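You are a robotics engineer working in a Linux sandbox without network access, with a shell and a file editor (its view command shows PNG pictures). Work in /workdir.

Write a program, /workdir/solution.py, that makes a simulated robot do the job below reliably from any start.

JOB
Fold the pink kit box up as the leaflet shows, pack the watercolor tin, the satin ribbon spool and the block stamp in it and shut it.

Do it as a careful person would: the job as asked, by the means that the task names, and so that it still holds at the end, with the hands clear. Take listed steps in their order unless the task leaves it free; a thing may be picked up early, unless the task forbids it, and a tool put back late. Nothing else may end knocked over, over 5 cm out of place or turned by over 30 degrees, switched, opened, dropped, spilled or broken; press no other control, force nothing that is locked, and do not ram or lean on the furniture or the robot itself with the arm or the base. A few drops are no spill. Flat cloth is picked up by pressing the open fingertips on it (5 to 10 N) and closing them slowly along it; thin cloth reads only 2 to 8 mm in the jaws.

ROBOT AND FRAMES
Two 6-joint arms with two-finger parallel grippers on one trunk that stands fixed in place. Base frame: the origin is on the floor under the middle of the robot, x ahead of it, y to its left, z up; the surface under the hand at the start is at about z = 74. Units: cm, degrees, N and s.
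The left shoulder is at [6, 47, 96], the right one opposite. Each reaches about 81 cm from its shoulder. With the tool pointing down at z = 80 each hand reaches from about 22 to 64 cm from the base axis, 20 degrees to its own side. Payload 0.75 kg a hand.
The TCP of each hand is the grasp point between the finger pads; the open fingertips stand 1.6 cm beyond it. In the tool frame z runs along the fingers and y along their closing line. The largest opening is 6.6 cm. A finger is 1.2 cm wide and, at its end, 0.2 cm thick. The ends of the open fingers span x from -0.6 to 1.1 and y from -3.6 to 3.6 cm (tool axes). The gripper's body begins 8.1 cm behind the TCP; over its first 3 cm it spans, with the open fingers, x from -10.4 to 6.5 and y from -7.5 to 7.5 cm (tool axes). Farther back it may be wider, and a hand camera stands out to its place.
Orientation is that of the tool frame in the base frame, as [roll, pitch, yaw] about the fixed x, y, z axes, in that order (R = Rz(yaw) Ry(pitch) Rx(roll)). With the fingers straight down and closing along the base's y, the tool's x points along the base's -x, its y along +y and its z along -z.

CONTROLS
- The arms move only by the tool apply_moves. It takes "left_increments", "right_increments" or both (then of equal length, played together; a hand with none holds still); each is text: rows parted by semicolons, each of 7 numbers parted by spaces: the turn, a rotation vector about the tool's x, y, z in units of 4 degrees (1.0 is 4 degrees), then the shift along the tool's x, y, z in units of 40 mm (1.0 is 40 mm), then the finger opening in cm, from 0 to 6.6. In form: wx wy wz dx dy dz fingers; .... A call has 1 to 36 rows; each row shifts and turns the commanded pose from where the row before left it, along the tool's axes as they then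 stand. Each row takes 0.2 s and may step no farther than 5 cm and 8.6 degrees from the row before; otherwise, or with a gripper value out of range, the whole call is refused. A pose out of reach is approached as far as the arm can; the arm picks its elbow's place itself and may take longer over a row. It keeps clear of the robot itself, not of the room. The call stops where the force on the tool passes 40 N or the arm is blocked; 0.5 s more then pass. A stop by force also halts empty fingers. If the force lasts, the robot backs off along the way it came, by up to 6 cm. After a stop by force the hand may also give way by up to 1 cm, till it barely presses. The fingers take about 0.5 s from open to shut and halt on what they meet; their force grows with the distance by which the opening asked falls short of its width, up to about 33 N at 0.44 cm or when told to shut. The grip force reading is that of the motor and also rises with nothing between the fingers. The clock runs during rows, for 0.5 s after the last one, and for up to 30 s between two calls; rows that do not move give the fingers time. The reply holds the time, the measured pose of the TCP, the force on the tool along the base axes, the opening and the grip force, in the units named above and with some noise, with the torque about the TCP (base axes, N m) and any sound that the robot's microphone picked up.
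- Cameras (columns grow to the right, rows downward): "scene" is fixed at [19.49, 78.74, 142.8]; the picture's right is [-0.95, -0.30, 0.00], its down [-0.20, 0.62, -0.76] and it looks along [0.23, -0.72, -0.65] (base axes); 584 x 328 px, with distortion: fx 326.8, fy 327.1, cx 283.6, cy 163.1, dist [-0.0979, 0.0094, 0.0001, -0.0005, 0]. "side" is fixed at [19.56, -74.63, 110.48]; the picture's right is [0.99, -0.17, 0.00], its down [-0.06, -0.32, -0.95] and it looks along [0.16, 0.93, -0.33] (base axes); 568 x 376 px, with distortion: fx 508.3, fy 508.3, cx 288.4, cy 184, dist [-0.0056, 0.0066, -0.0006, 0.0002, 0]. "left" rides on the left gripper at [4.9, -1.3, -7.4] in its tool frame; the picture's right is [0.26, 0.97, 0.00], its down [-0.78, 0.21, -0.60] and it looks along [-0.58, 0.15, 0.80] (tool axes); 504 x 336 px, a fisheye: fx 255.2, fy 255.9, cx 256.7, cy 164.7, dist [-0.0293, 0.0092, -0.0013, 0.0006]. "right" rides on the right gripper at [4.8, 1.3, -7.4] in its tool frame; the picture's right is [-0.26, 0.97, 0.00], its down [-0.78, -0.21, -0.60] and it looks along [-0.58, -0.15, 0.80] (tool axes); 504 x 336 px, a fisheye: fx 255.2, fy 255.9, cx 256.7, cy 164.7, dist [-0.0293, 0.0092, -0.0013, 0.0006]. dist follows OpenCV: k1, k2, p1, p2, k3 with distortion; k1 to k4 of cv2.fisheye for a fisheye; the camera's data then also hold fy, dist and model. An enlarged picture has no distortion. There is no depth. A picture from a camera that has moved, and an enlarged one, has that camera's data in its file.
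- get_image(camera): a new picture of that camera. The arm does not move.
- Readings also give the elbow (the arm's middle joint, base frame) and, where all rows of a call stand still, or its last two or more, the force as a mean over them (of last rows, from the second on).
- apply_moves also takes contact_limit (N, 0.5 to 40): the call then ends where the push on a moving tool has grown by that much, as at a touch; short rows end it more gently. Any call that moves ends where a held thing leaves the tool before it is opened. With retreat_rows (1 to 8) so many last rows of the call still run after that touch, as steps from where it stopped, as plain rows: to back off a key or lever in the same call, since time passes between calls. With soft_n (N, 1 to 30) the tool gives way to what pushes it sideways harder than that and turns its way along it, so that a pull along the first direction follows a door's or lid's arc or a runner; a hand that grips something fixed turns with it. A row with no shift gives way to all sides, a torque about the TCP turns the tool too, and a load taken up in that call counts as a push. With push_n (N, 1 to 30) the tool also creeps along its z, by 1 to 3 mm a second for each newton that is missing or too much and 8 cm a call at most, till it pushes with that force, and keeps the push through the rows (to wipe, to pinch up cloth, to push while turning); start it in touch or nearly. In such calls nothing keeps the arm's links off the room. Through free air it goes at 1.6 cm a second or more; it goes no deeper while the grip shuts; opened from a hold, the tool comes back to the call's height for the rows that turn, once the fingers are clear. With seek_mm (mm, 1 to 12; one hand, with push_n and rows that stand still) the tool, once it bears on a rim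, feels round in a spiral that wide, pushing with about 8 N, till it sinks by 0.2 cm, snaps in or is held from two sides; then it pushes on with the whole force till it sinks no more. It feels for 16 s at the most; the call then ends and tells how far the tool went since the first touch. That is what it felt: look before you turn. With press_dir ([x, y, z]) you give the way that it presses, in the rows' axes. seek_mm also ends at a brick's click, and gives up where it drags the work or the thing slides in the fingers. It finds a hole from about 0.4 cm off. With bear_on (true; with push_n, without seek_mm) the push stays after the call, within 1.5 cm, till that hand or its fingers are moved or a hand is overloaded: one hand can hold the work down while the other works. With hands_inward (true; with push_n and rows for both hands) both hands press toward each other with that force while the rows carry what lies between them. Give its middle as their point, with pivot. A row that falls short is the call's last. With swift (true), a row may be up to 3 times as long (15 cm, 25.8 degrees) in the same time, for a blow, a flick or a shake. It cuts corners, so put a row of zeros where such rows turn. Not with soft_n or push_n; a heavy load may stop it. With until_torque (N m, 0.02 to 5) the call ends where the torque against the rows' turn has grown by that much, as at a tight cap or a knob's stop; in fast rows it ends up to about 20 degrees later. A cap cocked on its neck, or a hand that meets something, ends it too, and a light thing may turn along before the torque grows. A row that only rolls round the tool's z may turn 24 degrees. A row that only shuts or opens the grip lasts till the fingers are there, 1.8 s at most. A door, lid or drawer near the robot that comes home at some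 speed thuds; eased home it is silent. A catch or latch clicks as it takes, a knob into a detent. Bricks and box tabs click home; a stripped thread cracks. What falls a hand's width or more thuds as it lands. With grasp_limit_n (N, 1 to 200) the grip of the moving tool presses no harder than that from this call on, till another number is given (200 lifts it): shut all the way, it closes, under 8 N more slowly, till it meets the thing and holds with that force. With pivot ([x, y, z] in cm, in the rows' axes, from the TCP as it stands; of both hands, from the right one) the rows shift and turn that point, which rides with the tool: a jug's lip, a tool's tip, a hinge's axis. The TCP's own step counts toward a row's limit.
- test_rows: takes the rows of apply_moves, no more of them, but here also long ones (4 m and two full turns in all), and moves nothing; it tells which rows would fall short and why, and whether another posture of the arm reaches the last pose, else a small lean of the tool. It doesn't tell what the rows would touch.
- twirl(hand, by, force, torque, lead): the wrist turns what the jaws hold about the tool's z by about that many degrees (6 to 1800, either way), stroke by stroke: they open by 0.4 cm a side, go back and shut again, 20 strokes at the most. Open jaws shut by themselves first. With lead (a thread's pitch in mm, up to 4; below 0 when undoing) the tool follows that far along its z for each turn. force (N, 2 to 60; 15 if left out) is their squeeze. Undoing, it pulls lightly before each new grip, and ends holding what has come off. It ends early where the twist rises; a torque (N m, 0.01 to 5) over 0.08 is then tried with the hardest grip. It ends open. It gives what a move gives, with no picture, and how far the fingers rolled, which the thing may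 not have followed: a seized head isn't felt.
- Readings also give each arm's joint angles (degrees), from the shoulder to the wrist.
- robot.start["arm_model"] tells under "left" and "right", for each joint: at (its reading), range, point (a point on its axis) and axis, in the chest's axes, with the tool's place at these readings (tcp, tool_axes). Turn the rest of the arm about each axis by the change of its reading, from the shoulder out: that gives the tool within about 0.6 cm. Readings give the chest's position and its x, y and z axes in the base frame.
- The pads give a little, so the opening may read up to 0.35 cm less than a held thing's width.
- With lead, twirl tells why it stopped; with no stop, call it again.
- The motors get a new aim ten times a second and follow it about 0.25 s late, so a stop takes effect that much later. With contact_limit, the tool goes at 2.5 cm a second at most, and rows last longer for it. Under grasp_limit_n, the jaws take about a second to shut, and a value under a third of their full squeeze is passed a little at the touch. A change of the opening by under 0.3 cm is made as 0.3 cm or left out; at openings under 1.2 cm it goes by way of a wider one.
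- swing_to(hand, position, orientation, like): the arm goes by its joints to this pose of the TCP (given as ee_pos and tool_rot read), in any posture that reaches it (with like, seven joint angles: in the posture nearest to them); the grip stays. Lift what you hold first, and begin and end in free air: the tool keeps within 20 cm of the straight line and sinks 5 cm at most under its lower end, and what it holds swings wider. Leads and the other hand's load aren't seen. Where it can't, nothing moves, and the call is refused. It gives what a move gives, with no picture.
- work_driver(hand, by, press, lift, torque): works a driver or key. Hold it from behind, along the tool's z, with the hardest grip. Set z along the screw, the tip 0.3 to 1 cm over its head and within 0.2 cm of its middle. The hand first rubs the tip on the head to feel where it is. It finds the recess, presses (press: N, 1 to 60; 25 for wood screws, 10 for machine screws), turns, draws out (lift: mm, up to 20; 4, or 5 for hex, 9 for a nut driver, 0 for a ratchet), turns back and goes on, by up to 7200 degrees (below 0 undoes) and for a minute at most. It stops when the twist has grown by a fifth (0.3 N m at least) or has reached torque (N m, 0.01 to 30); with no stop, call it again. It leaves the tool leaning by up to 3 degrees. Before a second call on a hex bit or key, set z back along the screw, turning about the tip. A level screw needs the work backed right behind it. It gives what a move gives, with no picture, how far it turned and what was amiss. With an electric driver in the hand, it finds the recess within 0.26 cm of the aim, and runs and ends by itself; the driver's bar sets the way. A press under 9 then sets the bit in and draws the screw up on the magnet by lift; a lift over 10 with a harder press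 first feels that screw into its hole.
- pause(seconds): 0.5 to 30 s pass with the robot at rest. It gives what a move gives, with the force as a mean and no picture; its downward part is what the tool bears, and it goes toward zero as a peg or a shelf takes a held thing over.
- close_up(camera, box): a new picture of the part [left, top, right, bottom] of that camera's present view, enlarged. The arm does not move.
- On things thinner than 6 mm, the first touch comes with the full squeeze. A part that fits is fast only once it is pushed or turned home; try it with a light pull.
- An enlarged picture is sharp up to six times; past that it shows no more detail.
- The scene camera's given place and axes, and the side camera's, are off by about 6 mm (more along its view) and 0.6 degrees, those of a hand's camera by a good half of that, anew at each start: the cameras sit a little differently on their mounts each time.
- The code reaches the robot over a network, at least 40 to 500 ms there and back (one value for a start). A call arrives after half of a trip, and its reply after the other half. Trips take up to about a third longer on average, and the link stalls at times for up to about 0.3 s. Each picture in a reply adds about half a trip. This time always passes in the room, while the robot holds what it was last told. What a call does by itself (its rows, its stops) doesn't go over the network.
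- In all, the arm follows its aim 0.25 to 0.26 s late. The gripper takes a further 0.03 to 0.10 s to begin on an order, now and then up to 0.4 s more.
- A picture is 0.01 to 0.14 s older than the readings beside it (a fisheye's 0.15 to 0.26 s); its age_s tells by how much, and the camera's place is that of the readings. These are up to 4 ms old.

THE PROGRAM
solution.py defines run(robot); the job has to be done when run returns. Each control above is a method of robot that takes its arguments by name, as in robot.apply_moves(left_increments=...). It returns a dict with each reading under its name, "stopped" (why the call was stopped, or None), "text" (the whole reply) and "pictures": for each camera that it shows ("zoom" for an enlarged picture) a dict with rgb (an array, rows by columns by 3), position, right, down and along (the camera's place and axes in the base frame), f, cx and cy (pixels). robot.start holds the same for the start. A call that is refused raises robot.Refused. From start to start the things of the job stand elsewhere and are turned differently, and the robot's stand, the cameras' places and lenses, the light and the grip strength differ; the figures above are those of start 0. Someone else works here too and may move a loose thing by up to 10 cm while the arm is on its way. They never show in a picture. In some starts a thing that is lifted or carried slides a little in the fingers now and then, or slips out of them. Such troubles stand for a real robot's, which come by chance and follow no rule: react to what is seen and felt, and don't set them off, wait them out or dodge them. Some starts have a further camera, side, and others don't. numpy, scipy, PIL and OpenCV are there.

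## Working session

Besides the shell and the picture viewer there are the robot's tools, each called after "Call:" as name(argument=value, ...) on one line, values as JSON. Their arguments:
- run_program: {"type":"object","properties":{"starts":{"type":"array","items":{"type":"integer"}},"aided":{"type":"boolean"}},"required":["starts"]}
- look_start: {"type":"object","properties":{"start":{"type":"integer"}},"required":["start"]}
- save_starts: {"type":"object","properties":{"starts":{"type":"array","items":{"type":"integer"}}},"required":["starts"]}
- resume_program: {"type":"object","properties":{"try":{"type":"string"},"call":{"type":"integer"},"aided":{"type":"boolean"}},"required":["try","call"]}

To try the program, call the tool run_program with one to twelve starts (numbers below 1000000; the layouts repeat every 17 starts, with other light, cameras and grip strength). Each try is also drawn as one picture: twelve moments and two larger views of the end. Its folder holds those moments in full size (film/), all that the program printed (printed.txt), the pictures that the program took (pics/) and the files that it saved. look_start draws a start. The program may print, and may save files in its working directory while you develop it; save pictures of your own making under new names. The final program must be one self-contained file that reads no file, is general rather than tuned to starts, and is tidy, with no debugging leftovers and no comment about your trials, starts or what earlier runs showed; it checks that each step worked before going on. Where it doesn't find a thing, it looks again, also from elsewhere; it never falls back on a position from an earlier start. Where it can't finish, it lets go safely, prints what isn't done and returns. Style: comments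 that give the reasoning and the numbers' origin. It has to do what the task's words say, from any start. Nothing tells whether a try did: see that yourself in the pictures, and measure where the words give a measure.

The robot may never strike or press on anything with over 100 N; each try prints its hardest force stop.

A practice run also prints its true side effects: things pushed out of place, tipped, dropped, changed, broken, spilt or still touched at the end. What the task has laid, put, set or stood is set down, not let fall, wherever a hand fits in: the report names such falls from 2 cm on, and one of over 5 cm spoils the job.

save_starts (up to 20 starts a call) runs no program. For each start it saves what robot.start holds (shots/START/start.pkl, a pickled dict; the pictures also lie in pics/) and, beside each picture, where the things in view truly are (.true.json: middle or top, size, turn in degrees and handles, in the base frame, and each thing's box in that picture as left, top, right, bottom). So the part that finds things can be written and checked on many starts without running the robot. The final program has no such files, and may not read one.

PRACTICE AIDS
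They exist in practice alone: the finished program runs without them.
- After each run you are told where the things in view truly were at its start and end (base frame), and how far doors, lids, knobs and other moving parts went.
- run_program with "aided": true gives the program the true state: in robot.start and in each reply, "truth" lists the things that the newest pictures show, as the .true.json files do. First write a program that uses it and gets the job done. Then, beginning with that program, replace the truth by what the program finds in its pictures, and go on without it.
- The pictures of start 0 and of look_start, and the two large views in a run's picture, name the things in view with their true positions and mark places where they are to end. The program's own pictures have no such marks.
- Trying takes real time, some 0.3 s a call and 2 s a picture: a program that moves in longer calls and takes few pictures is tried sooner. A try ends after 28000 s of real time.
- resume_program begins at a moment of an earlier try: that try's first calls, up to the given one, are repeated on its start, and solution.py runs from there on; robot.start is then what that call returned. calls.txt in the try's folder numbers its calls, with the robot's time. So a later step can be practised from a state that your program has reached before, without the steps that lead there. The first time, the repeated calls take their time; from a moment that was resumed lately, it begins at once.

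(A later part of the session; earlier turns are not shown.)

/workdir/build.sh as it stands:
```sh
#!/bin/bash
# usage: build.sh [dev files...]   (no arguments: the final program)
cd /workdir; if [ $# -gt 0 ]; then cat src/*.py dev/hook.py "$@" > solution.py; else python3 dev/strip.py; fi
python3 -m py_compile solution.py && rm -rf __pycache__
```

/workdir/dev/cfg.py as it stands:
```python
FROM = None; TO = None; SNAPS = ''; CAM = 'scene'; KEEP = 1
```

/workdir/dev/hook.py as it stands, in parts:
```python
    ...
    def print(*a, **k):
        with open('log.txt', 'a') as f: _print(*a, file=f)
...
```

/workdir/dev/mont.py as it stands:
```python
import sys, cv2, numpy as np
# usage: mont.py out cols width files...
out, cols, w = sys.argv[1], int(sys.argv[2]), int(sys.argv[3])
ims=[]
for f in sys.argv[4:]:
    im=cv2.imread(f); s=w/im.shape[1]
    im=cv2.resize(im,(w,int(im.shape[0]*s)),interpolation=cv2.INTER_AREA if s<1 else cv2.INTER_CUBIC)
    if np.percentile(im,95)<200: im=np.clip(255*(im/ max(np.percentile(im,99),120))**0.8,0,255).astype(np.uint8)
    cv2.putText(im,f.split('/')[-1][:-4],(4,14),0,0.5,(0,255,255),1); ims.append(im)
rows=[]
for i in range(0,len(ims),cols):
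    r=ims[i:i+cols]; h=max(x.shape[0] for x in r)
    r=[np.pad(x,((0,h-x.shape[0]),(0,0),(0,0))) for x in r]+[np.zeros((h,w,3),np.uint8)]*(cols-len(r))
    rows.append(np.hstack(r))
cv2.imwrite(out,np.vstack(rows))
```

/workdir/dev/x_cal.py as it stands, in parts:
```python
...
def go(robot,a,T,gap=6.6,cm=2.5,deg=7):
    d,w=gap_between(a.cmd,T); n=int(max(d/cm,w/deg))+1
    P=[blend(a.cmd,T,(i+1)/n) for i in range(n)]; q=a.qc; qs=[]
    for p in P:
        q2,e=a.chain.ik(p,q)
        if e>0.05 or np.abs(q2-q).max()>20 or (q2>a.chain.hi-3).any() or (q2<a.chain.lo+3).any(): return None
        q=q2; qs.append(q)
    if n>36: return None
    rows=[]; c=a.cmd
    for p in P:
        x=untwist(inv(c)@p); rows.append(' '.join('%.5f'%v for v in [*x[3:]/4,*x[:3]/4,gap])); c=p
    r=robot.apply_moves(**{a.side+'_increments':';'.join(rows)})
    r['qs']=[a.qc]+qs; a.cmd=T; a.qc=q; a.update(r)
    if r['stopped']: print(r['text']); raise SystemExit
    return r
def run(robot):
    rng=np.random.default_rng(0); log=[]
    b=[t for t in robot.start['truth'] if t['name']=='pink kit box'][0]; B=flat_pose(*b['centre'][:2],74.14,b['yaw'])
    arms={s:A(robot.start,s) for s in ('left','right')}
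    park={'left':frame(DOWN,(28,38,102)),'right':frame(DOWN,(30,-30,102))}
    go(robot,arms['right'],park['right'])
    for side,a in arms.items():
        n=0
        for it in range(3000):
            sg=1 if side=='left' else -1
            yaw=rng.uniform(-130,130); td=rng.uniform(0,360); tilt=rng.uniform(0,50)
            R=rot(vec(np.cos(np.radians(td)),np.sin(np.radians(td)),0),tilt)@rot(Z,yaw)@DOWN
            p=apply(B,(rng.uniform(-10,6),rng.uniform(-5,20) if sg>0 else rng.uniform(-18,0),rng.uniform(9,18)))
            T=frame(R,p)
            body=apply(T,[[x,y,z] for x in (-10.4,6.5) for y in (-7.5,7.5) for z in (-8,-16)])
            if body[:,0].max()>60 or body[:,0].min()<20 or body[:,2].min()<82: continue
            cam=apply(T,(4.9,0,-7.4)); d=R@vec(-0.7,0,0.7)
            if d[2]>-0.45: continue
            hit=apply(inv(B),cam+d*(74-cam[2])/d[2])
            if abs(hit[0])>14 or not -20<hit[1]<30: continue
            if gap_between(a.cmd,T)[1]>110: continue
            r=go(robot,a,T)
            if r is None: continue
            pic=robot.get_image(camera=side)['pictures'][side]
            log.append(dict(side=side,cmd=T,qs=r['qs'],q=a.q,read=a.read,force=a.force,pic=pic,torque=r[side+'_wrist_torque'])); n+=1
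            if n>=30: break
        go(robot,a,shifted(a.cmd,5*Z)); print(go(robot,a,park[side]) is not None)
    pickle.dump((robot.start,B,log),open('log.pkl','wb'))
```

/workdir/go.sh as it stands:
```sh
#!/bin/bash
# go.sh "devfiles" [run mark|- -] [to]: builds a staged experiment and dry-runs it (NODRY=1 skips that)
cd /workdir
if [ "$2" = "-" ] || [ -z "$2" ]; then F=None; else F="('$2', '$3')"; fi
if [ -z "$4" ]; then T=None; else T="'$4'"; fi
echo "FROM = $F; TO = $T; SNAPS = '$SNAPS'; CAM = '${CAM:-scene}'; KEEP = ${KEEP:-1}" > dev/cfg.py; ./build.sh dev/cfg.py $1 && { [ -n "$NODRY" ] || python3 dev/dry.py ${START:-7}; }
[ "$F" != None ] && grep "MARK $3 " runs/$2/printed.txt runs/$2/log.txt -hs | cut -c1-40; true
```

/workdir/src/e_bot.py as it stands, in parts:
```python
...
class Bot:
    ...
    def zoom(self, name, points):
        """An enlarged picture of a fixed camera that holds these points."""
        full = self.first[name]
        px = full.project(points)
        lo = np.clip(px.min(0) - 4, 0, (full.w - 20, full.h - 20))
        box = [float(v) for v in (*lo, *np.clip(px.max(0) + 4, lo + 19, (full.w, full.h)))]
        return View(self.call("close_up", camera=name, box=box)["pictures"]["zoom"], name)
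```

View /tmp/m.png

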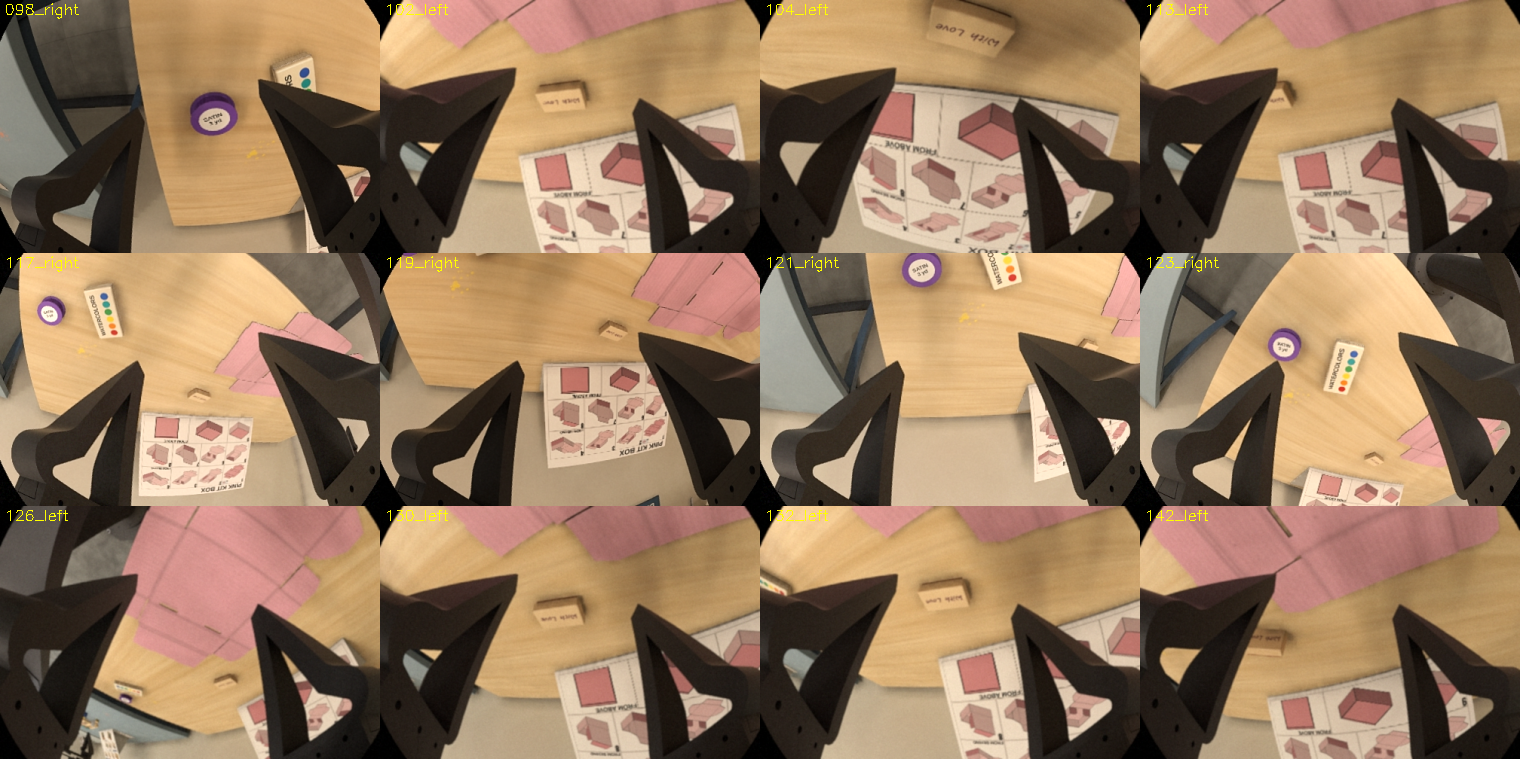

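View /workdir/runs/092_start204/film.png

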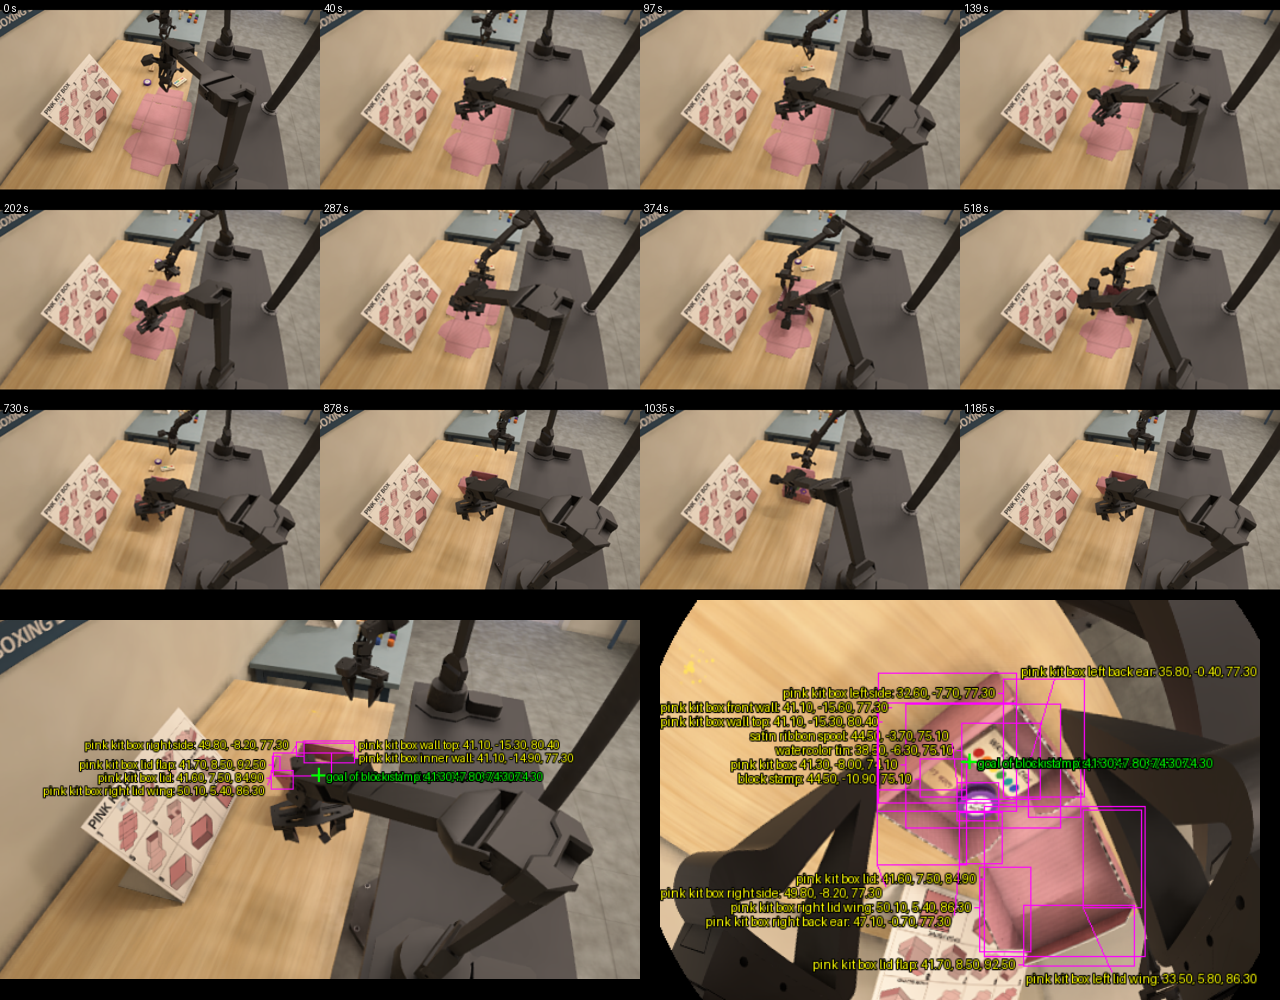

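```bash
cd /workdir; sed -n 420,520p runs/092_start204/calls.txt | cut -c1-60 | sed 's/apply_moves/mv/; s/get_image/IMG/; s/close_up/Z/' | tr '\n' ';'; ls runs/092_start204
```

```text
420 840.3 s mv;421 845.3 s mv;422 847.7 s mv;423 850.5 s mv;424 852.9 s mv;425 853.8 s mv;426 854.8 s mv;427 855.8 s mv;428 856.8 s mv;429 860.4 s mv;430 861.3 s mv;431 862.3 s mv;432 863.3 s mv;433 864.2 s mv;434 865.4 s mv;435 868.0 s mv;436 870.4 s mv;437 873.8 s mv;438 877.3 s mv;439 877.3 s Z;440 877.4 s Z;441 877.5 s IMG;442 877.6 s IMG;443 878.0 s IMG;444 878.1 s IMG;445 907.2 s Z;446 907.3 s Z;447 907.4 s IMG;448 907.5 s IMG;449 911.2 s mv;450 911.2 s Z;451 911.3 s Z;452 911.4 s IMG;453 913.6 s mv;454 914.6 s mv;455 916.8 s mv;456 920.0 s mv;457 920.0 s Z;458 920.1 s Z;459 920.2 s IMG;460 923.1 s mv;461 923.2 s Z;462 923.3 s Z;463 923.4 s IMG;464 923.5 s IMG;465 929.1 s mv;466 930.9 s mv;467 936.1 s mv;468 940.9 s mv;469 943.5 s mv;470 946.3 s mv;471 951.0 s mv;472 953.4 s mv;473 956.2 s mv;474 958.6 s mv;475 959.6 s mv;476 960.6 s mv;477 964.1 s mv;478 965.1 s mv;479 966.1 s mv;480 967.0 s mv;481 968.0 s mv;482 969.2 s mv;483 971.8 s mv;484 974.2 s mv;485 977.6 s mv;486 981.0 s mv;487 981.0 s Z;488 981.1 s Z;489 981.2 s IMG;490 981.3 s IMG;491 998.5 s Z;492 998.6 s Z;493 998.8 s IMG;494 998.9 s IMG;495 1002.3 s mv;496 1002.4 s Z;497 1002.5 s Z;498 1002.6 s IMG;499 1004.7 s mv;500 1005.7 s mv;501 1006.7 s mv;502 1007.6 s mv;503 1008.6 s mv;504 1010.8 s mv;505 1014.0 s mv;506 1014.0 s Z;507 1014.1 s Z;508 1014.2 s IMG;509 1017.1 s mv;510 1017.1 s Z;511 1017.2 s Z;512 1017.3 s IMG;513 1017.4 s IMG;514 1023.0 s mv;515 1024.8 s mv;516 1029.9 s mv;517 1034.8 s mv;518 1037.4 s mv;519 1040.2 s mv;520 1045.0 s mv;calls.txt
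film
film.png
pics
printed.txt
solution.py
```

```bash
cd /workdir; NODRY=1 SNAPS='lid' CAM=side ./go.sh dev/z1.py - -
```

```text
(no output)
```

Call:
run_program(starts=[204,206], aided=true)

```text
start 204: the program ran to its end; ended at 865 s after 435 calls; force stops 0; side effects: none; picture: runs/093_start204/film.png
truly, at the start (base frame, cm): pink kit box middle [34.3, 12.3, 74.1], turned 0.0 degrees; watercolor tin middle [30.4, -16.0, 74.8], turned 59.0 degrees; pink kit box inside top [34.3, 12.5, 74.3], turned 0.0 degrees; satin ribbon spool middle [50.9, -9.6, 74.8], turned -133.0 degrees; block stamp middle [52.4, -24.3, 74.8], turned -85.0 degrees; pink kit box back wall middle [34.3, 23.1, 74.1], turned to -0.0 degrees (shut 90.0, open 0.0); pink kit box left side middle [22.5, 12.3, 74.1], turned to -0.0 degrees (shut 90.0, open 0.0); pink kit box front wall middle [34.3, 1.5, 74.1], turned to -0.0 degrees (shut 90.0, open 0.0); pink kit box left back ear middle [22.5, 22.6, 74.1], turned to 0.0 degrees (shut 90.0, open 0.0); pink kit box right side middle [46.1, 12.3, 74.1], turned to -0.0 degrees (shut 90.0, open 0.0); pink kit box left front ear middle [22.5, 2.0, 74.1], turned to -0.0 degrees (shut 90.0, open 0.0); pink kit box wall top middle [34.3, -2.0, 74.1], turned to -0.0 degrees (shut 90.0, open 0.0); pink kit box right back ear middle [46.1, 22.6, 74.1], turned to 0.0 degrees (shut 90.0, open 0.0); pink kit box right front ear middle [46.1, 2.1, 74.1], turned to -0.0 degrees (shut 90.0, open 0.0); pink kit box inner wall middle [34.3, -5.4, 74.1], turned to -0.0 degrees (shut 90.0, open 0.0); pink kit box lid middle [34.3, 33.4, 74.1], turned to -0.0 degrees (shut 90.0, open 0.0)
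truly, at the end (base frame, cm): pink kit box middle [39.3, -3.4, 74.1], turned 1.0 degrees; watercolor tin middle [36.6, -3.3, 75.1], turned 90.0 degrees; pink kit box inside top [39.3, -3.2, 74.3], turned 1.0 degrees; satin ribbon spool middle [42.0, 0.2, 75.1], turned -63.0 degrees; block stamp middle [42.6, -6.2, 75.1], turned -89.0 degrees; pink kit box wall top middle [39.4, -10.7, 80.5], turned to 86.2 degrees (shut 90.0, open 0.0); pink kit box left front ear middle [33.8, -10.8, 77.2], turned to 89.6 degrees (shut 90.0, open 0.0); pink kit box front wall middle [39.4, -11.1, 77.3], turned to 89.6 degrees (shut 90.0, open 0.0); pink kit box inner wall middle [39.4, -10.4, 77.4], turned to 93.1 degrees (shut 90.0, open 0.0); pink kit box lid flap middle [39.4, -9.9, 77.6], turned to 87.3 degrees (shut 90.0, open 0.0); pink kit box right front ear middle [45.0, -10.7, 77.2], turned to 89.6 degrees (shut 90.0, open 0.0); pink kit box lid middle [39.3, -2.7, 80.4], turned to 92.6 degrees (shut 90.0, open 0.0); pink kit box left lid wing middle [31.2, -3.1, 78.0], turned to 92.1 degrees (shut 90.0, open 0.0); pink kit box left side middle [30.7, -3.5, 77.3], turned to 91.0 degrees (shut 90.0, open 0.0); pink kit box right lid wing middle [47.5, -2.9, 78.0], turned to 91.0 degrees (shut 90.0, open 0.0); pink kit box right side middle [47.9, -3.3, 77.3], turned to 91.1 degrees (shut 90.0, open 0.0)
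truly, parts that move: pink kit box back wall turns from 90 (shut) to 0 (open) degrees: -0 at the start, -1.9 to 90.4 on the way, 88 at the end; pink kit box left side turns from 90 (shut) to 0 (open) degrees: -0 at the start, -0 to 159.3 on the way, 91 at the end; pink kit box front wall turns from 90 (shut) to 0 (open) degrees: -0 at the start, -0.1 to 90.4 on the way, 89.6 at the end; pink kit box left back ear turns from 90 (shut) to 0 (open) degrees: 0 at the start, -72.1 to 152.5 on the way, 89.5 at the end; pink kit box right side turns from 90 (shut) to 0 (open) degrees: -0 at the start, -0 to 160.8 on the way, 91.1 at the end; pink kit box left front ear turns from 90 (shut) to 0 (open) degrees: -0 at the start, -72.2 to 151.5 on the way, 89.6 at the end; pink kit box wall top turns from 90 (shut) to 0 (open) degrees: -0 at the start, -0 to 96.6 on the way, 86.2 at the end; pink kit box right back ear turns from 90 (shut) to 0 (open) degrees: 0 at the start, -75.6 to 152.6 on the way, 89.5 at the end

start 206: the program ran to its end; ended at 1000 s after 503 calls; force stops 0; side effects: none; picture: runs/093_start206/film.png
truly, at the start (base frame, cm): pink kit box middle [40.9, 20.8, 74.1], turned 12.0 degrees; watercolor tin middle [52.5, -16.2, 74.8], turned -168.0 degrees; pink kit box inside top [40.9, 21.0, 74.3], turned 12.0 degrees; satin ribbon spool middle [45.8, -6.5, 74.8], turned 116.0 degrees; block stamp middle [63.5, 11.0, 74.8], turned -95.0 degrees; pink kit box left side middle [29.3, 18.4, 74.1], turned to -0.0 degrees (shut 90.0, open 0.0); pink kit box back wall middle [38.8, 31.4, 74.1], turned to -0.0 degrees (shut 90.0, open 0.0); pink kit box left back ear middle [27.3, 28.5, 74.1], turned to 0.0 degrees (shut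 90.0, open 0.0); pink kit box front wall middle [43.1, 10.2, 74.1], turned to -0.0 degrees (shut 90.0, open 0.0); pink kit box left front ear middle [31.4, 8.4, 74.1], turned to -0.0 degrees (shut 90.0, open 0.0); pink kit box wall top middle [43.8, 6.8, 74.1], turned to -0.0 degrees (shut 90.0, open 0.0); pink kit box right side middle [52.5, 23.2, 74.1], turned to -0.0 degrees (shut 90.0, open 0.0); pink kit box right back ear middle [50.4, 33.2, 74.1], turned to 0.0 degrees (shut 90.0, open 0.0); pink kit box inner wall middle [44.5, 3.4, 74.1], turned to -0.0 degrees (shut 90.0, open 0.0); pink kit box right front ear middle [54.5, 13.1, 74.1], turned to -0.0 degrees (shut 90.0, open 0.0); pink kit box lid middle [36.7, 41.5, 74.1], turned to -0.0 degrees (shut 90.0, open 0.0)
truly, at the end (base frame, cm): pink kit box middle [39.2, -3.1, 74.1], turned 1.0 degrees; watercolor tin middle [36.6, -3.2, 75.1], turned -90.0 degrees; pink kit box inside top [39.2, -3.0, 74.3], turned 1.0 degrees; satin ribbon spool middle [41.8, 0.0, 75.1], turned -172.0 degrees; block stamp middle [42.0, -5.8, 75.1], turned -89.0 degrees; pink kit box wall top middle [39.3, -10.5, 80.5], turned to 84.6 degrees (shut 90.0, open 0.0); pink kit box left front ear middle [33.7, -10.5, 77.2], turned to 89.6 degrees (shut 90.0, open 0.0); pink kit box front wall middle [39.3, -10.8, 77.3], turned to 89.6 degrees (shut 90.0, open 0.0); pink kit box inner wall middle [39.3, -10.1, 77.4], turned to 94.8 degrees (shut 90.0, open 0.0); pink kit box lid flap middle [39.3, -9.6, 77.6], turned to 87.4 degrees (shut 90.0, open 0.0); pink kit box right front ear middle [45.0, -10.4, 77.3], turned to 89.6 degrees (shut 90.0, open 0.0); pink kit box lid middle [39.2, -2.4, 80.4], turned to 92.5 degrees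 (shut 90.0, open 0.0); pink kit box left lid wing middle [31.2, -2.8, 78.0], turned to 94.5 degrees (shut 90.0, open 0.0); pink kit box left side middle [30.6, -3.2, 77.3], turned to 91.0 degrees (shut 90.0, open 0.0); pink kit box right lid wing middle [47.3, -2.6, 78.0], turned to 91.8 degrees (shut 90.0, open 0.0); pink kit box right side middle [47.9, -3.0, 77.3], turned to 90.3 degrees (shut 90.0, open 0.0)
truly, parts that move: pink kit box left side turns from 90 (shut) to 0 (open) degrees: -0 at the start, -0.1 to 160.4 on the way, 91 at the end; pink kit box back wall turns from 90 (shut) to 0 (open) degrees: -0 at the start, -1.9 to 90.4 on the way, 88 at the end; pink kit box left back ear turns from 90 (shut) to 0 (open) degrees: 0 at the start, -74 to 151.1 on the way, 89.5 at the end; pink kit box front wall turns from 90 (shut) to 0 (open) degrees: -0 at the start, -0.1 to 90.6 on the way, 89.6 at the end; pink kit box left front ear turns from 90 (shut) to 0 (open) degrees: -0 at the start, -75.6 to 149.7 on the way, 89.6 at the end; pink kit box wall top turns from 90 (shut) to 0 (open) degrees: -0 at the start, -0.1 to 96.9 on the way, 84.6 at the end; pink kit box right side turns from 90 (shut) to 0 (open) degrees: -0 at the start, -0 to 160.9 on the way, 90.3 at the end; pink kit box right back ear turns from 90 (shut) to 0 (open) degrees: 0 at the start, -77.2 to 153.1 on the way, 89.5 at the end
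```

```bash
cd /workdir; cat > dev/peek.py <<'E'
import numpy as np
def run(robot):
    T = {}
    for k in ('left_ee_pos','left_tool_rot','left_force','right_ee_pos','right_tool_rot','right_force'): print(k, robot.start.get(k), end='; ')
    for c in ('scene', 'side', 'left', 'right'):
        r = robot.get_image(camera=c)
        for t in r.get('truth', []): T[t['name']] = t
    for n, t in T.items(): print(n.replace('pink kit box ', ''), t.get('centre'), t.get('now', ''), t.get('yaw', ''), t.get('tilt', ''))
    for c, b in BOXES: robot.close_up(camera=c, box=b)
BOXES = [('side', [250, 120, 480, 300]), ('scene', [200, 70, 380, 220])]
E
cp dev/peek.py solution.py; grep -E "draw|move |spot|MARK|Trouble|STOP" runs/093_start206/log.txt | head -30; grep -E "lid|tuck" runs/093_start204/log.txt | tail -12
```

```text
   spot[49] stamp 0.79 [-0.29 -0.06  0.5 ] [63.5, 11.0, 74.8]
MARK look_round call 49 t=69.7 box [40.9, 20.8, 74.1] 12.0 tilt 0 
   move right r tin [ 52.56 -16.  ] lean 0 -> [ 47. -24.] 30 ([46.8, -24.2, 74.8], -151.0, 0) True
   move right spool [45.8  -6.33] lean 0 -> [ 50. -34.] 0 ([49.8, -34.1, 74.8], 116.0, 0) True
   spot[82] stamp 0.51 [ 8.9  -0.55 20.5 ] [63.5, 11.0, 74.8]
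   move left stamp [63.21 10.94] lean 40 -> [41. -4.] 60 ([63.5, 11.0, 74.8], -95.0, 0) False
   spot[86] stamp 0.79 [-0.29 -0.06  0.5 ] [63.5, 11.0, 74.8]
   spot[88] stamp 0.61 [-0.43  0.02  2.  ] [63.5, 11.0, 74.8]
   move left stamp [63.21 10.94] lean 40 -> [41. -4.] 60 ([41.7, -4.2, 74.8], -122.0, 0) True
   move right stamp [41.53 -4.14] lean 0 -> [ 35. -28.] 30 ([34.8, -28.2, 74.8], -150.0, 0) True
MARK make_ready call 162 t=244.1 box [39.5, 5.5, 74.2] 0.0 tilt 0 
MARK break_creases call 243 t=375.9 box [42.3, 6.5, 74.2] 1.0 tilt 0 
MARK sides call 280 t=457.0 box [40.2, 5.0, 74.2] 1.0 tilt 0 
MARK front_ears call 301 t=520.0 box [40.0, 4.9, 74.1] -1.0 tilt 0 
   [317] STOP stopped in row 8 (right hand): the held thing left the tool; the commanded pose is now the [2.8, -1.7, 0.2] [0.3, 0.3, 1.7]
MARK front_wall call 327 t=598.8 box [40.0, 5.0, 74.2] -1.0 tilt 0 frontearL=89.6 frontearR=89.6 front=89.6 rim=82.4 inner=96.9
MARK back_ears call 351 t=659.2 box [40.2, 4.8, 74.2] -1.0 tilt 0 
MARK bend_lid_parts call 380 t=765.3 box [40.2, 5.1, 74.1] -2.0 tilt 0 
MARK crease_wings call 395 t=811.1 box [40.2, 5.1, 74.2] -2.0 tilt 0 
MARK open_for_packing call 415 t=850.1 box [39.3, -3.5, 74.1] 0.0 tilt 0 
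   move right spool [ 49.74 -33.94] lean 8 -> [41.97  0.16] 71 ([42.1, -0.1, 75.1], -173.0, 0) True
   move right stamp [ 34.74 -28.07] lean 0 -> [42.22 -6.03] -89 ([42.2, -5.8, 75.1], -90.0, 0) True
   spot[450] stamp 0.65 [-0.23 -0.02 -0.  ] [42.2, -5.8, 75.1]
   move right r tin [ 46.89 -24.07] lean 0 -> [36.65 -2.94] -89 ([36.9, -3.2, 75.1], -90.0, 0) True
   spot[469] r tin 0.73 [-0.17  0.12 -0.  ] [36.9, -3.2, 75.1]
MARK fill call 469 t=937.8 box [39.5, -3.3, 74.1] 0.0 tilt 0 
MARK shut call 503 t=999.5 box [39.2, -3.1, 74.1] 1.0 tilt 0 
   . over wingR box [40.2, 5.1, 74.2] -1.0 tilt 0 rim=85.6 inner=94.8 lid=0.0 wingR=164.7
   see[323] 0.89 [40.2, 5.1] -1.0 err [-0.06 -0.32  0.37] lid=-0.7 wingR=97.7  
   . over wingL box [40.2, 5.0, 74.2] -1.0 tilt 0 rim=86.6 inner=93.9 lid=-0.0 wingL=156.7 wingR=91.0
   . raised back box [40.2, 4.9, 74.2] -1.0 tilt 0 lid=7.3
   see[339] 0.84 [40.2, 4.9] -1.0 err [-0.05 -0.26  0.04] lid=0.2  
   . lid lid box [39.4, -3.2, 74.2] 0.0 tilt 0 backearL=90.0 backearR=90.0 front=90.3 back=90.4 lid=55.4
   . ready lid box [39.2, -3.7, 74.1] 0.0 tilt 0 front=89.6
   . tuck lid box [39.3, -3.4, 74.1] 1.0 tilt 0 back=85.0 lid=65.5 flap=97.4
   . tuck lid box [39.3, -3.3, 74.1] 1.0 tilt 0 back=86.9 lid=78.4 flap=95.6
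   . tuck lid box [39.3, -3.3, 74.1] 1.0 tilt 0 
   . home lid box [39.3, -3.4, 74.1] 1.0 tilt 0 back=87.7 lid=87.5 flap=91.6
   . pressed lid [ 0.11 -0.01 -0.19] box [39.3, -3.4, 74.1] 1.0 tilt 0 lid=92.4 flap=87.5
```

Call:
resume_program(try="092_start204", call=433, aided=true)

```text
start 204: the program ran to its end; ended at 865 s after 6 calls; force stops 1, the hardest at 40 N; side effects: kit box lid is still touched; kit box flap is still touched; picture: runs/094_start204/film.png
truly, at the start (base frame, cm): pink kit box middle [34.3, 12.3, 74.1], turned 0.0 degrees; watercolor tin middle [30.4, -16.0, 74.8], turned 59.0 degrees; pink kit box inside top [34.3, 12.5, 74.3], turned 0.0 degrees; satin ribbon spool middle [50.9, -9.6, 74.8], turned -133.0 degrees; block stamp middle [52.4, -24.3, 74.8], turned -85.0 degrees; pink kit box back wall middle [34.3, 23.1, 74.1], turned to -0.0 degrees (shut 90.0, open 0.0); pink kit box left side middle [22.5, 12.3, 74.1], turned to -0.0 degrees (shut 90.0, open 0.0); pink kit box front wall middle [34.3, 1.5, 74.1], turned to -0.0 degrees (shut 90.0, open 0.0); pink kit box left back ear middle [22.5, 22.6, 74.1], turned to 0.0 degrees (shut 90.0, open 0.0); pink kit box right side middle [46.1, 12.3, 74.1], turned to -0.0 degrees (shut 90.0, open 0.0); pink kit box left front ear middle [22.5, 2.0, 74.1], turned to -0.0 degrees (shut 90.0, open 0.0); pink kit box wall top middle [34.3, -2.0, 74.1], turned to -0.0 degrees (shut 90.0, open 0.0); pink kit box right back ear middle [46.1, 22.6, 74.1], turned to 0.0 degrees (shut 90.0, open 0.0); pink kit box right front ear middle [46.1, 2.1, 74.1], turned to -0.0 degrees (shut 90.0, open 0.0); pink kit box inner wall middle [34.3, -5.4, 74.1], turned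 to -0.0 degrees (shut 90.0, open 0.0); pink kit box lid middle [34.3, 33.4, 74.1], turned to -0.0 degrees (shut 90.0, open 0.0)
truly, at the end (base frame, cm): pink kit box middle [40.7, -7.6, 74.1], turned 1.0 degrees; watercolor tin middle [37.9, -7.1, 75.1], turned 91.0 degrees; pink kit box inside top [40.7, -7.5, 74.3], turned 1.0 degrees; satin ribbon spool middle [43.5, -4.0, 75.1], turned -62.0 degrees; block stamp middle [43.8, -10.7, 75.1], turned -90.0 degrees; pink kit box lid middle [40.7, -4.1, 86.2], turned to 38.9 degrees (shut 90.0, open 0.0); pink kit box lid flap middle [40.7, -8.3, 89.1], turned to 146.4 degrees (shut 90.0, open 0.0); pink kit box back wall middle [40.6, 0.1, 77.3], turned to 88.3 degrees (shut 90.0, open 0.0); pink kit box wall top middle [40.8, -15.0, 80.5], turned to 88.1 degrees (shut 90.0, open 0.0); pink kit box right back ear middle [46.3, -0.2, 77.2], turned to 89.5 degrees (shut 90.0, open 0.0); pink kit box inner wall middle [40.8, -14.6, 77.4], turned to 91.3 degrees (shut 90.0, open 0.0); pink kit box left lid wing middle [32.6, -6.3, 85.0], turned to 92.9 degrees (shut 90.0, open 0.0); pink kit box right lid wing middle [49.0, -6.2, 85.0], turned to 87.1 degrees (shut 90.0, open 0.0); pink kit box front wall middle [40.8, -15.3, 77.3], turned to 89.6 degrees (shut 90.0, open 0.0); pink kit box left back ear middle [35.0, -0.4, 77.3], turned to 89.5 degrees (shut 90.0, open 0.0); pink kit box right side middle [49.3, -7.5, 77.3], turned to 91.0 degrees (shut 90.0, open 0.0)
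truly, parts that move: pink kit box back wall turns from 90 (shut) to 0 (open) degrees: -0 at the start, -1.9 to 90.5 on the way, 88.3 at the end; pink kit box left side turns from 90 (shut) to 0 (open) degrees: -0 at the start, -0.1 to 160 on the way, 90.7 at the end; pink kit box front wall turns from 90 (shut) to 0 (open) degrees: -0 at the start, -0.1 to 90.4 on the way, 89.6 at the end; pink kit box left back ear turns from 90 (shut) to 0 (open) degrees: 0 at the start, -74.4 to 150.6 on the way, 89.5 at the end; pink kit box right side turns from 90 (shut) to 0 (open) degrees: -0 at the start, -0 to 160.8 on the way, 91 at the end; pink kit box left front ear turns from 90 (shut) to 0 (open) degrees: -0 at the start, -74.5 to 153.5 on the way, 89.6 at the end; pink kit box wall top turns from 90 (shut) to 0 (open) degrees: -0 at the start, -0 to 97.5 on the way, 88.1 at the end; pink kit box right back ear turns from 90 (shut) to 0 (open) degrees: 0 at the start, -77.2 to 151.4 on the way, 89.5 at the end
left_ee_pos [41.46, 2.41, 82.93]; left_tool_rot [-165.3, 1.8, -178.9]; left_force [-1.0, 2.8, 2.6]; right_ee_pos [40.98, -8.52, 83.45]; right_tool_rot [146.0, 2.9, -178.6]; right_force [-3.3, -3.2, 3.0]; pink kit box [40.7, -7.6, 74.1]  1.0 0
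watercolor tin [37.9, -7.1, 75.1]  91.0 0
inside None  1.0 
satin ribbon spool [43.5, -4.0, 75.1]  -62.0 0
block stamp [43.8, -10.7, 75.1]  -90.0 0
lid [40.7, -4.1, 86.2] 38.9  
lid flap [40.7, -8.3, 89.1] 146.4  
back wall [40.6, 0.1, 77.3] 88.3  
wall top [40.8, -15.0, 80.5] 88.1  
right back ear [46.3, -0.2, 77.2] 89.5  
inner wall [40.8, -14.6, 77.4] 91.3  
left lid wing [32.6, -6.3, 85.0] 92.9  
right lid wing [49.0, -6.2, 85.0] 87.1  
front wall [40.8, -15.3, 77.3] 89.6  
left back ear [35.0, -0.4, 77.3] 89.5  
right side [49.3, -7.5, 77.3] 91.0
```

```bash
cd /workdir; ls runs/094_start204/pics | tail -14 | tr '\n' ' '; python3 dev/mont.py /tmp/m.png 3 500 $(ls runs/094_start204/pics/*.png | tail -6); sed -n 405,421p runs/092_start204/calls.txt | cut -c1-60 | sed 's/apply_moves/mv/; s/get_image/IMG/; s/close_up/Z/' | tr '\n' ';'
```

```text
484_scene.json 484_scene.png 485_side.json 485_side.png 486_left.json 486_left.png 487_right.json 487_right.png 488_zoom.json 488_zoom.png 489_zoom.json 489_zoom.png 405 805.6 s Z;406 808.8 s mv;407 810.4 s mv;408 813.8 s mv;409 816.2 s mv;410 816.3 s IMG;411 816.8 s Z;412 816.9 s Z;413 817.0 s IMG;414 817.1 s IMG;415 823.1 s mv;416 824.9 s mv;417 830.0 s mv;418 835.0 s mv;419 837.5 s mv;420 840.3 s mv;421 845.3 s mv;
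```

View /tmp/m.png

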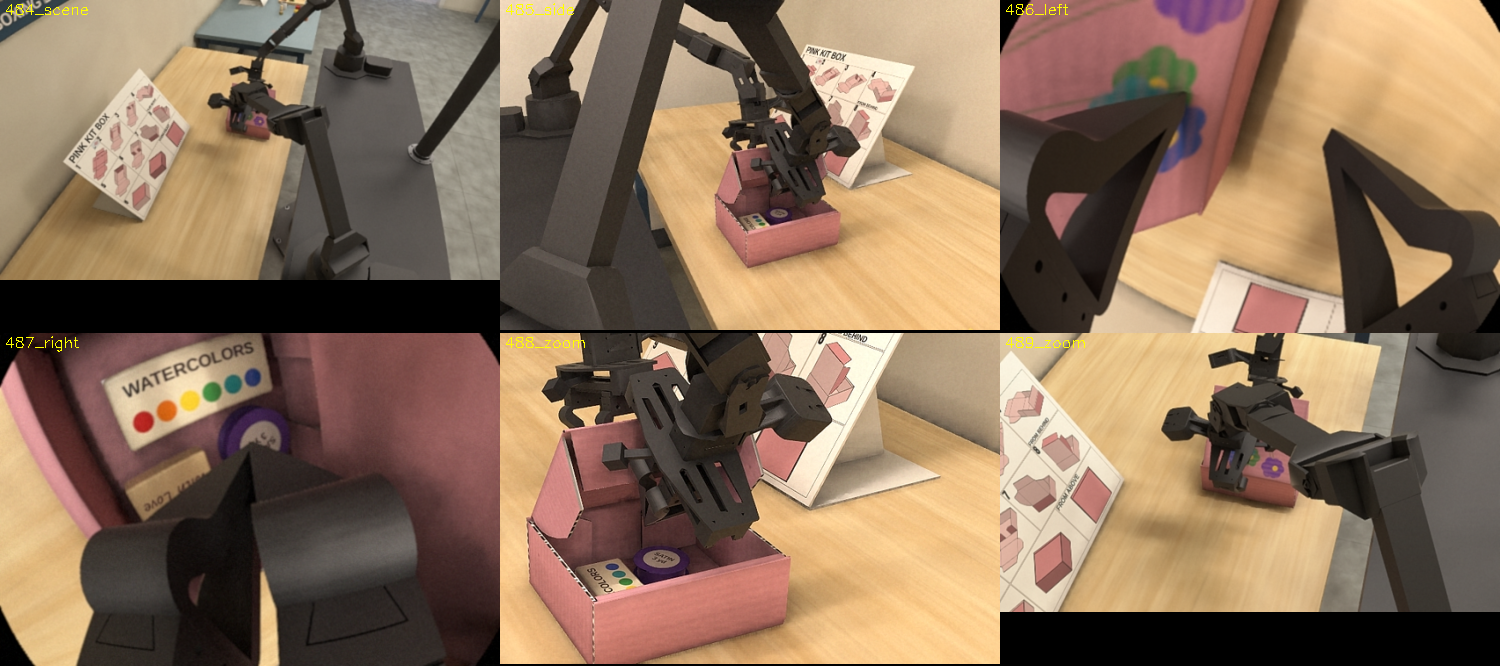

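Call:
resume_program(try="092_start204", call=418, aided=true)

```text
start 204: the program ran to its end; ended at 835 s after 6 calls; force stops 0; side effects: kit box lid is still touched; kit box roll is still touched; picture: runs/095_start204/film.png
truly, at the start (base frame, cm): pink kit box middle [34.3, 12.3, 74.1], turned 0.0 degrees; watercolor tin middle [30.4, -16.0, 74.8], turned 59.0 degrees; pink kit box inside top [34.3, 12.5, 74.3], turned 0.0 degrees; satin ribbon spool middle [50.9, -9.6, 74.8], turned -133.0 degrees; block stamp middle [52.4, -24.3, 74.8], turned -85.0 degrees; pink kit box back wall middle [34.3, 23.1, 74.1], turned to -0.0 degrees (shut 90.0, open 0.0); pink kit box left side middle [22.5, 12.3, 74.1], turned to -0.0 degrees (shut 90.0, open 0.0); pink kit box front wall middle [34.3, 1.5, 74.1], turned to -0.0 degrees (shut 90.0, open 0.0); pink kit box left back ear middle [22.5, 22.6, 74.1], turned to 0.0 degrees (shut 90.0, open 0.0); pink kit box right side middle [46.1, 12.3, 74.1], turned to -0.0 degrees (shut 90.0, open 0.0); pink kit box left front ear middle [22.5, 2.0, 74.1], turned to -0.0 degrees (shut 90.0, open 0.0); pink kit box wall top middle [34.3, -2.0, 74.1], turned to -0.0 degrees (shut 90.0, open 0.0); pink kit box right back ear middle [46.1, 22.6, 74.1], turned to 0.0 degrees (shut 90.0, open 0.0); pink kit box right front ear middle [46.1, 2.1, 74.1], turned to -0.0 degrees (shut 90.0, open 0.0); pink kit box inner wall middle [34.3, -5.4, 74.1], turned to -0.0 degrees (shut 90.0, open 0.0); pink kit box lid middle [34.3, 33.4, 74.1], turned to -0.0 degrees (shut 90.0, open 0.0)
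truly, at the end (base frame, cm): pink kit box middle [40.4, -3.9, 74.1], turned -2.0 degrees; watercolor tin middle [37.6, -3.3, 75.1], turned 88.0 degrees; satin ribbon spool middle [43.4, -0.4, 75.1], turned -65.0 degrees; block stamp middle [43.4, -6.9, 75.1], turned -92.0 degrees; pink kit box wall top middle [40.2, -11.2, 80.5], turned to 88.1 degrees (shut 90.0, open 0.0); pink kit box front wall middle [40.2, -11.6, 77.3], turned to 90.4 degrees (shut 90.0, open 0.0); pink kit box lid middle [40.5, -0.7, 86.1], turned to 36.9 degrees (shut 90.0, open 0.0); pink kit box back wall middle [40.6, 3.7, 77.3], turned to 90.5 degrees (shut 90.0, open 0.0); pink kit box right back ear middle [46.3, 3.1, 77.2], turned to 92.0 degrees (shut 90.0, open 0.0); pink kit box left back ear middle [35.0, 3.5, 77.3], turned to 92.0 degrees (shut 90.0, open 0.0); pink kit box right lid wing middle [48.8, -3.0, 85.0], turned to 87.4 degrees (shut 90.0, open 0.0); pink kit box lid flap middle [40.3, -7.7, 91.6], turned to 56.4 degrees (shut 90.0, open 0.0); pink kit box left lid wing middle [32.4, -2.6, 85.0], turned to 93.0 degrees (shut 90.0, open 0.0); pink kit box right side middle [49.0, -4.1, 77.3], turned to 91.0 degrees (shut 90.0, open 0.0); pink kit box left side middle [31.8, -3.7, 77.3], turned to 90.7 degrees (shut 90.0, open 0.0); box leaflet middle [72.4, 23.7, 87.3], turned -86.0 degrees
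truly, parts that move: pink kit box back wall turns from 90 (shut) to 0 (open) degrees: -0 at the start, -1.9 to 90.5 on the way, 90.5 at the end; pink kit box left side turns from 90 (shut) to 0 (open) degrees: -0 at the start, -0.1 to 160 on the way, 90.7 at the end; pink kit box front wall turns from 90 (shut) to 0 (open) degrees: -0 at the start, -0.1 to 90.4 on the way, 90.4 at the end; pink kit box left back ear turns from 90 (shut) to 0 (open) degrees: 0 at the start, -74.4 to 150.6 on the way, 92 at the end; pink kit box right side turns from 90 (shut) to 0 (open) degrees: -0 at the start, -0 to 160.8 on the way, 91 at the end; pink kit box left front ear turns from 90 (shut) to 0 (open) degrees: -0 at the start, -74.5 to 153.5 on the way, 90.1 at the end; pink kit box wall top turns from 90 (shut) to 0 (open) degrees: -0 at the start, -0 to 97.5 on the way, 88.1 at the end; pink kit box right back ear turns from 90 (shut) to 0 (open) degrees: 0 at the start, -77.2 to 151.4 on the way, 92 at the end
left_ee_pos [41.52, 4.08, 84.11]; left_tool_rot [-146.4, 1.5, -178.5]; left_force [-6.1, 14.5, 11.3]; right_ee_pos [41.22, -12.03, 81.67]; right_tool_rot [122.7, 1.2, 178.5]; right_force [-3.3, -3.6, 13.2]; pink kit box [40.4, -3.9, 74.1]  -2.0 0
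watercolor tin [37.6, -3.3, 75.1]  88.0 0
inside None  -2.0 
satin ribbon spool [43.4, -0.4, 75.1]  -65.0 0
block stamp [43.4, -6.9, 75.1]  -92.0 0
wall top [40.2, -11.2, 80.5] 88.1  
front wall [40.2, -11.5, 77.3] 90.4  
inner wall [40.2, -10.8, 77.4] 91.2  
lid [40.5, -0.7, 86.1] 36.9  
right front ear [45.9, -11.4, 77.2] 90.1  
back wall [40.6, 3.7, 77.3] 90.5  
left front ear [34.6, -11.1, 77.3] 90.1  
right back ear [46.3, 3.1, 77.2] 92.0  
left back ear [35.0, 3.5, 77.3] 92.0  
right lid wing [48.8, -3.0, 85.0] 87.4  
lid flap [40.3, -7.7, 91.6] 56.4  
left lid wing [32.4, -2.6, 85.0] 93.0  
right side [49.0, -4.1, 77.3] 91.0  
left side [31.8, -3.7, 77.3] 90.7  
box leaflet [72.4, 23.7, 87.3]  -86.0 0
```

```bash
cd /workdir; for d in runs/082_* runs/090_* runs/093_*; do echo -n "$(basename $d): "; sed -n '/MARK bend_lid_parts/,$p' $d/log.txt | grep -oE "^   \. [a-z]+ [a-zA-Z]+|wing[LR]=[0-9.]+|MARK [a-z_]+" | sed 's/   \. //; s/MARK /|/' | grep -vE "^(lid|tuck|ready|home|pressed|hooked|raised) " | tr '\n' ' '; echo; done | cut -c1-260
```

```text
082_start34: 
082_start35: |bend_lid_parts over wingR wingR=168.5 wingR=100.1 over wingL wingL=159.8 wingR=93.2 wingL=95.0 |crease_wings |open_for_packing |fill wingL=94.3 |shut 
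082_start36: |bend_lid_parts over wingR wingR=166.3 wingR=98.7 over wingL wingL=158.5 wingR=92.5 wingL=93.9 |crease_wings |open_for_packing |fill |shut 
082_start38: |bend_lid_parts over wingR wingR=162.4 wingR=96.2 over wingL wingL=156.9 wingR=91.6 wingL=93.0 over wingL wingL=159.6 wingL=95.2 |crease_wings |open_for_packing |fill |shut 
082_start39: |bend_lid_parts over wingR wingR=166.8 wingR=99.1 over wingL wingL=156.8 wingL=93.0 |crease_wings |open_for_packing |fill wingR=98.3 |shut 
082_start42: |bend_lid_parts over wingR wingR=169.0 wingR=100.4 over wingL wingL=159.3 wingR=89.2 wingL=94.4 |crease_wings |open_for_packing |fill wingL=93.7 |shut 
082_start43: |bend_lid_parts over wingR wingR=162.8 wingR=96.7 over wingL wingL=158.5 wingR=91.3 wingL=93.9 |crease_wings |open_for_packing |fill |shut 
082_start46: 
082_start47: |bend_lid_parts over wingR wingR=169.1 wingR=100.4 over wingL wingL=155.0 wingR=88.7 wingL=91.6 wingL=103.0 wingL=91.6 |crease_wings |open_for_packing |fill wingR=89.4 wingL=90.8 |shut 
082_start50: |bend_lid_parts over wingR wingR=168.0 wingR=99.8 over wingL wingL=160.1 wingR=90.5 wingL=95.0 |crease_wings |open_for_packing |fill wingL=94.2 |shut 
090_start34: |bend_lid_parts over wingR wingR=164.5 wingR=97.7 over wingL wingL=153.5 wingL=90.9 |crease_wings |open_for_packing |fill wingR=97.0 |shut 
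090_start46: |bend_lid_parts over wingR wingR=167.7 wingR=99.7 over wingL wingL=157.1 wingR=91.9 wingL=93.3 |crease_wings |open_for_packing |fill |shut 
090_start54: |bend_lid_parts over wingR wingR=164.2 wingR=97.7 over wingL wingL=159.4 wingR=92.7 wingL=94.7 |crease_wings |open_for_packing |fill wingL=94.0 |shut 
090_start57: |bend_lid_parts over wingR wingR=167.8 wingR=99.8 over wingL wingL=157.0 wingR=91.5 wingL=93.2 |crease_wings |open_for_packing |fill wingL=92.5 |shut 
090_start58: |bend_lid_parts over wingR wingR=158.4 wingR=93.8 over wingL wingL=156.0 wingL=92.6 |crease_wings |open_for_packing |fill wingR=93.1 |shut 
090_start61: |bend_lid_parts over wingR wingR=167.8 wingR=99.7 over wingL wingL=159.4 wingR=90.4 wingL=94.5 |crease_wings |open_for_packing |fill wingL=93.8 |shut 
093_start204: |bend_lid_parts over wingR wingR=164.7 wingR=97.7 over wingL wingL=156.7 wingR=91.0 wingL=92.9 |crease_wings |open_for_packing |fill wingL=92.1 |shut 
093_start206: |bend_lid_parts over wingR wingR=168.6 wingR=100.2 over wingL wingL=160.2 wingR=91.8 wingL=95.1 |crease_wings |open_for_packing |fill |shut 
```

```bash
cd /workdir; cat dev/body.py | head -40; SKIP=none ./go.sh dev/z1.py - - 2>&1 | grep -E "fold_over|dry" | cut -c1-170
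```

```text
"""Point model of a hand and arm for offline clearance checks."""
import numpy as np
def grid(lo, hi, step=1.0):
    ax = [np.linspace(a, b, max(2, int((b - a) / step) + 1)) for a, b in zip(lo, hi)]
    P = np.stack(np.meshgrid(*ax), -1).reshape(-1, 3)
    return P[((P == lo) | (P == hi)).any(1)]
BODY = np.vstack([grid((-3.3, -7.5, -11), (3.3, 7.5, -8.1)), grid((-10.4, -2.3, -12.5), (-3, 2.3, -8.1)), grid((3, -2.6, -9), (6.5, 2.6, -6.2)), grid((-3.2, -3.2, -23), (3.2, 3.2, -11), 1.5)])
def fingers(gap):
    out = []
    for s in (-1, 1):
        for d in np.linspace(0, 9.7, 12):
            e = min(d, 5.5)
            out += [(x, s * (gap / 2 + t), 1.6 - d) for x in (-0.15 - 0.36 * e, 0.33, 0.81 + 0.21 * e) for t in (0, 0.2 + 0.4 * e)]
    return np.array(out)
  !! bend:1911/fold_over:1376 step -27.3 left row 21/40 q [ 31.  28. 117. -75.  20.  12.]
  !! bend:1911/fold_over:1376 box 0.3 wingR left row 20/32 q [ 23.  47.  85.  16.  93. -72.]
dry ok: 171 moves, 702 s
```

```bash
cd /workdir; cat > solution.py <<'E'
import numpy as np
def run(robot):
    T = {}
    for k in ('left_ee_pos','left_tool_rot','left_force'): print(k, robot.start.get(k), end='; ')
    for c in ('left', 'scene', 'side'):
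        r = robot.get_image(camera=c)
        for t in r.get('truth', []): T[t['name']] = t
    print(T.get('block stamp'))
    for c, b in BOXES: robot.close_up(camera=c, box=b)
BOXES = [('side', [330, 130, 480, 260])]
E
```

```text
(no output)
```

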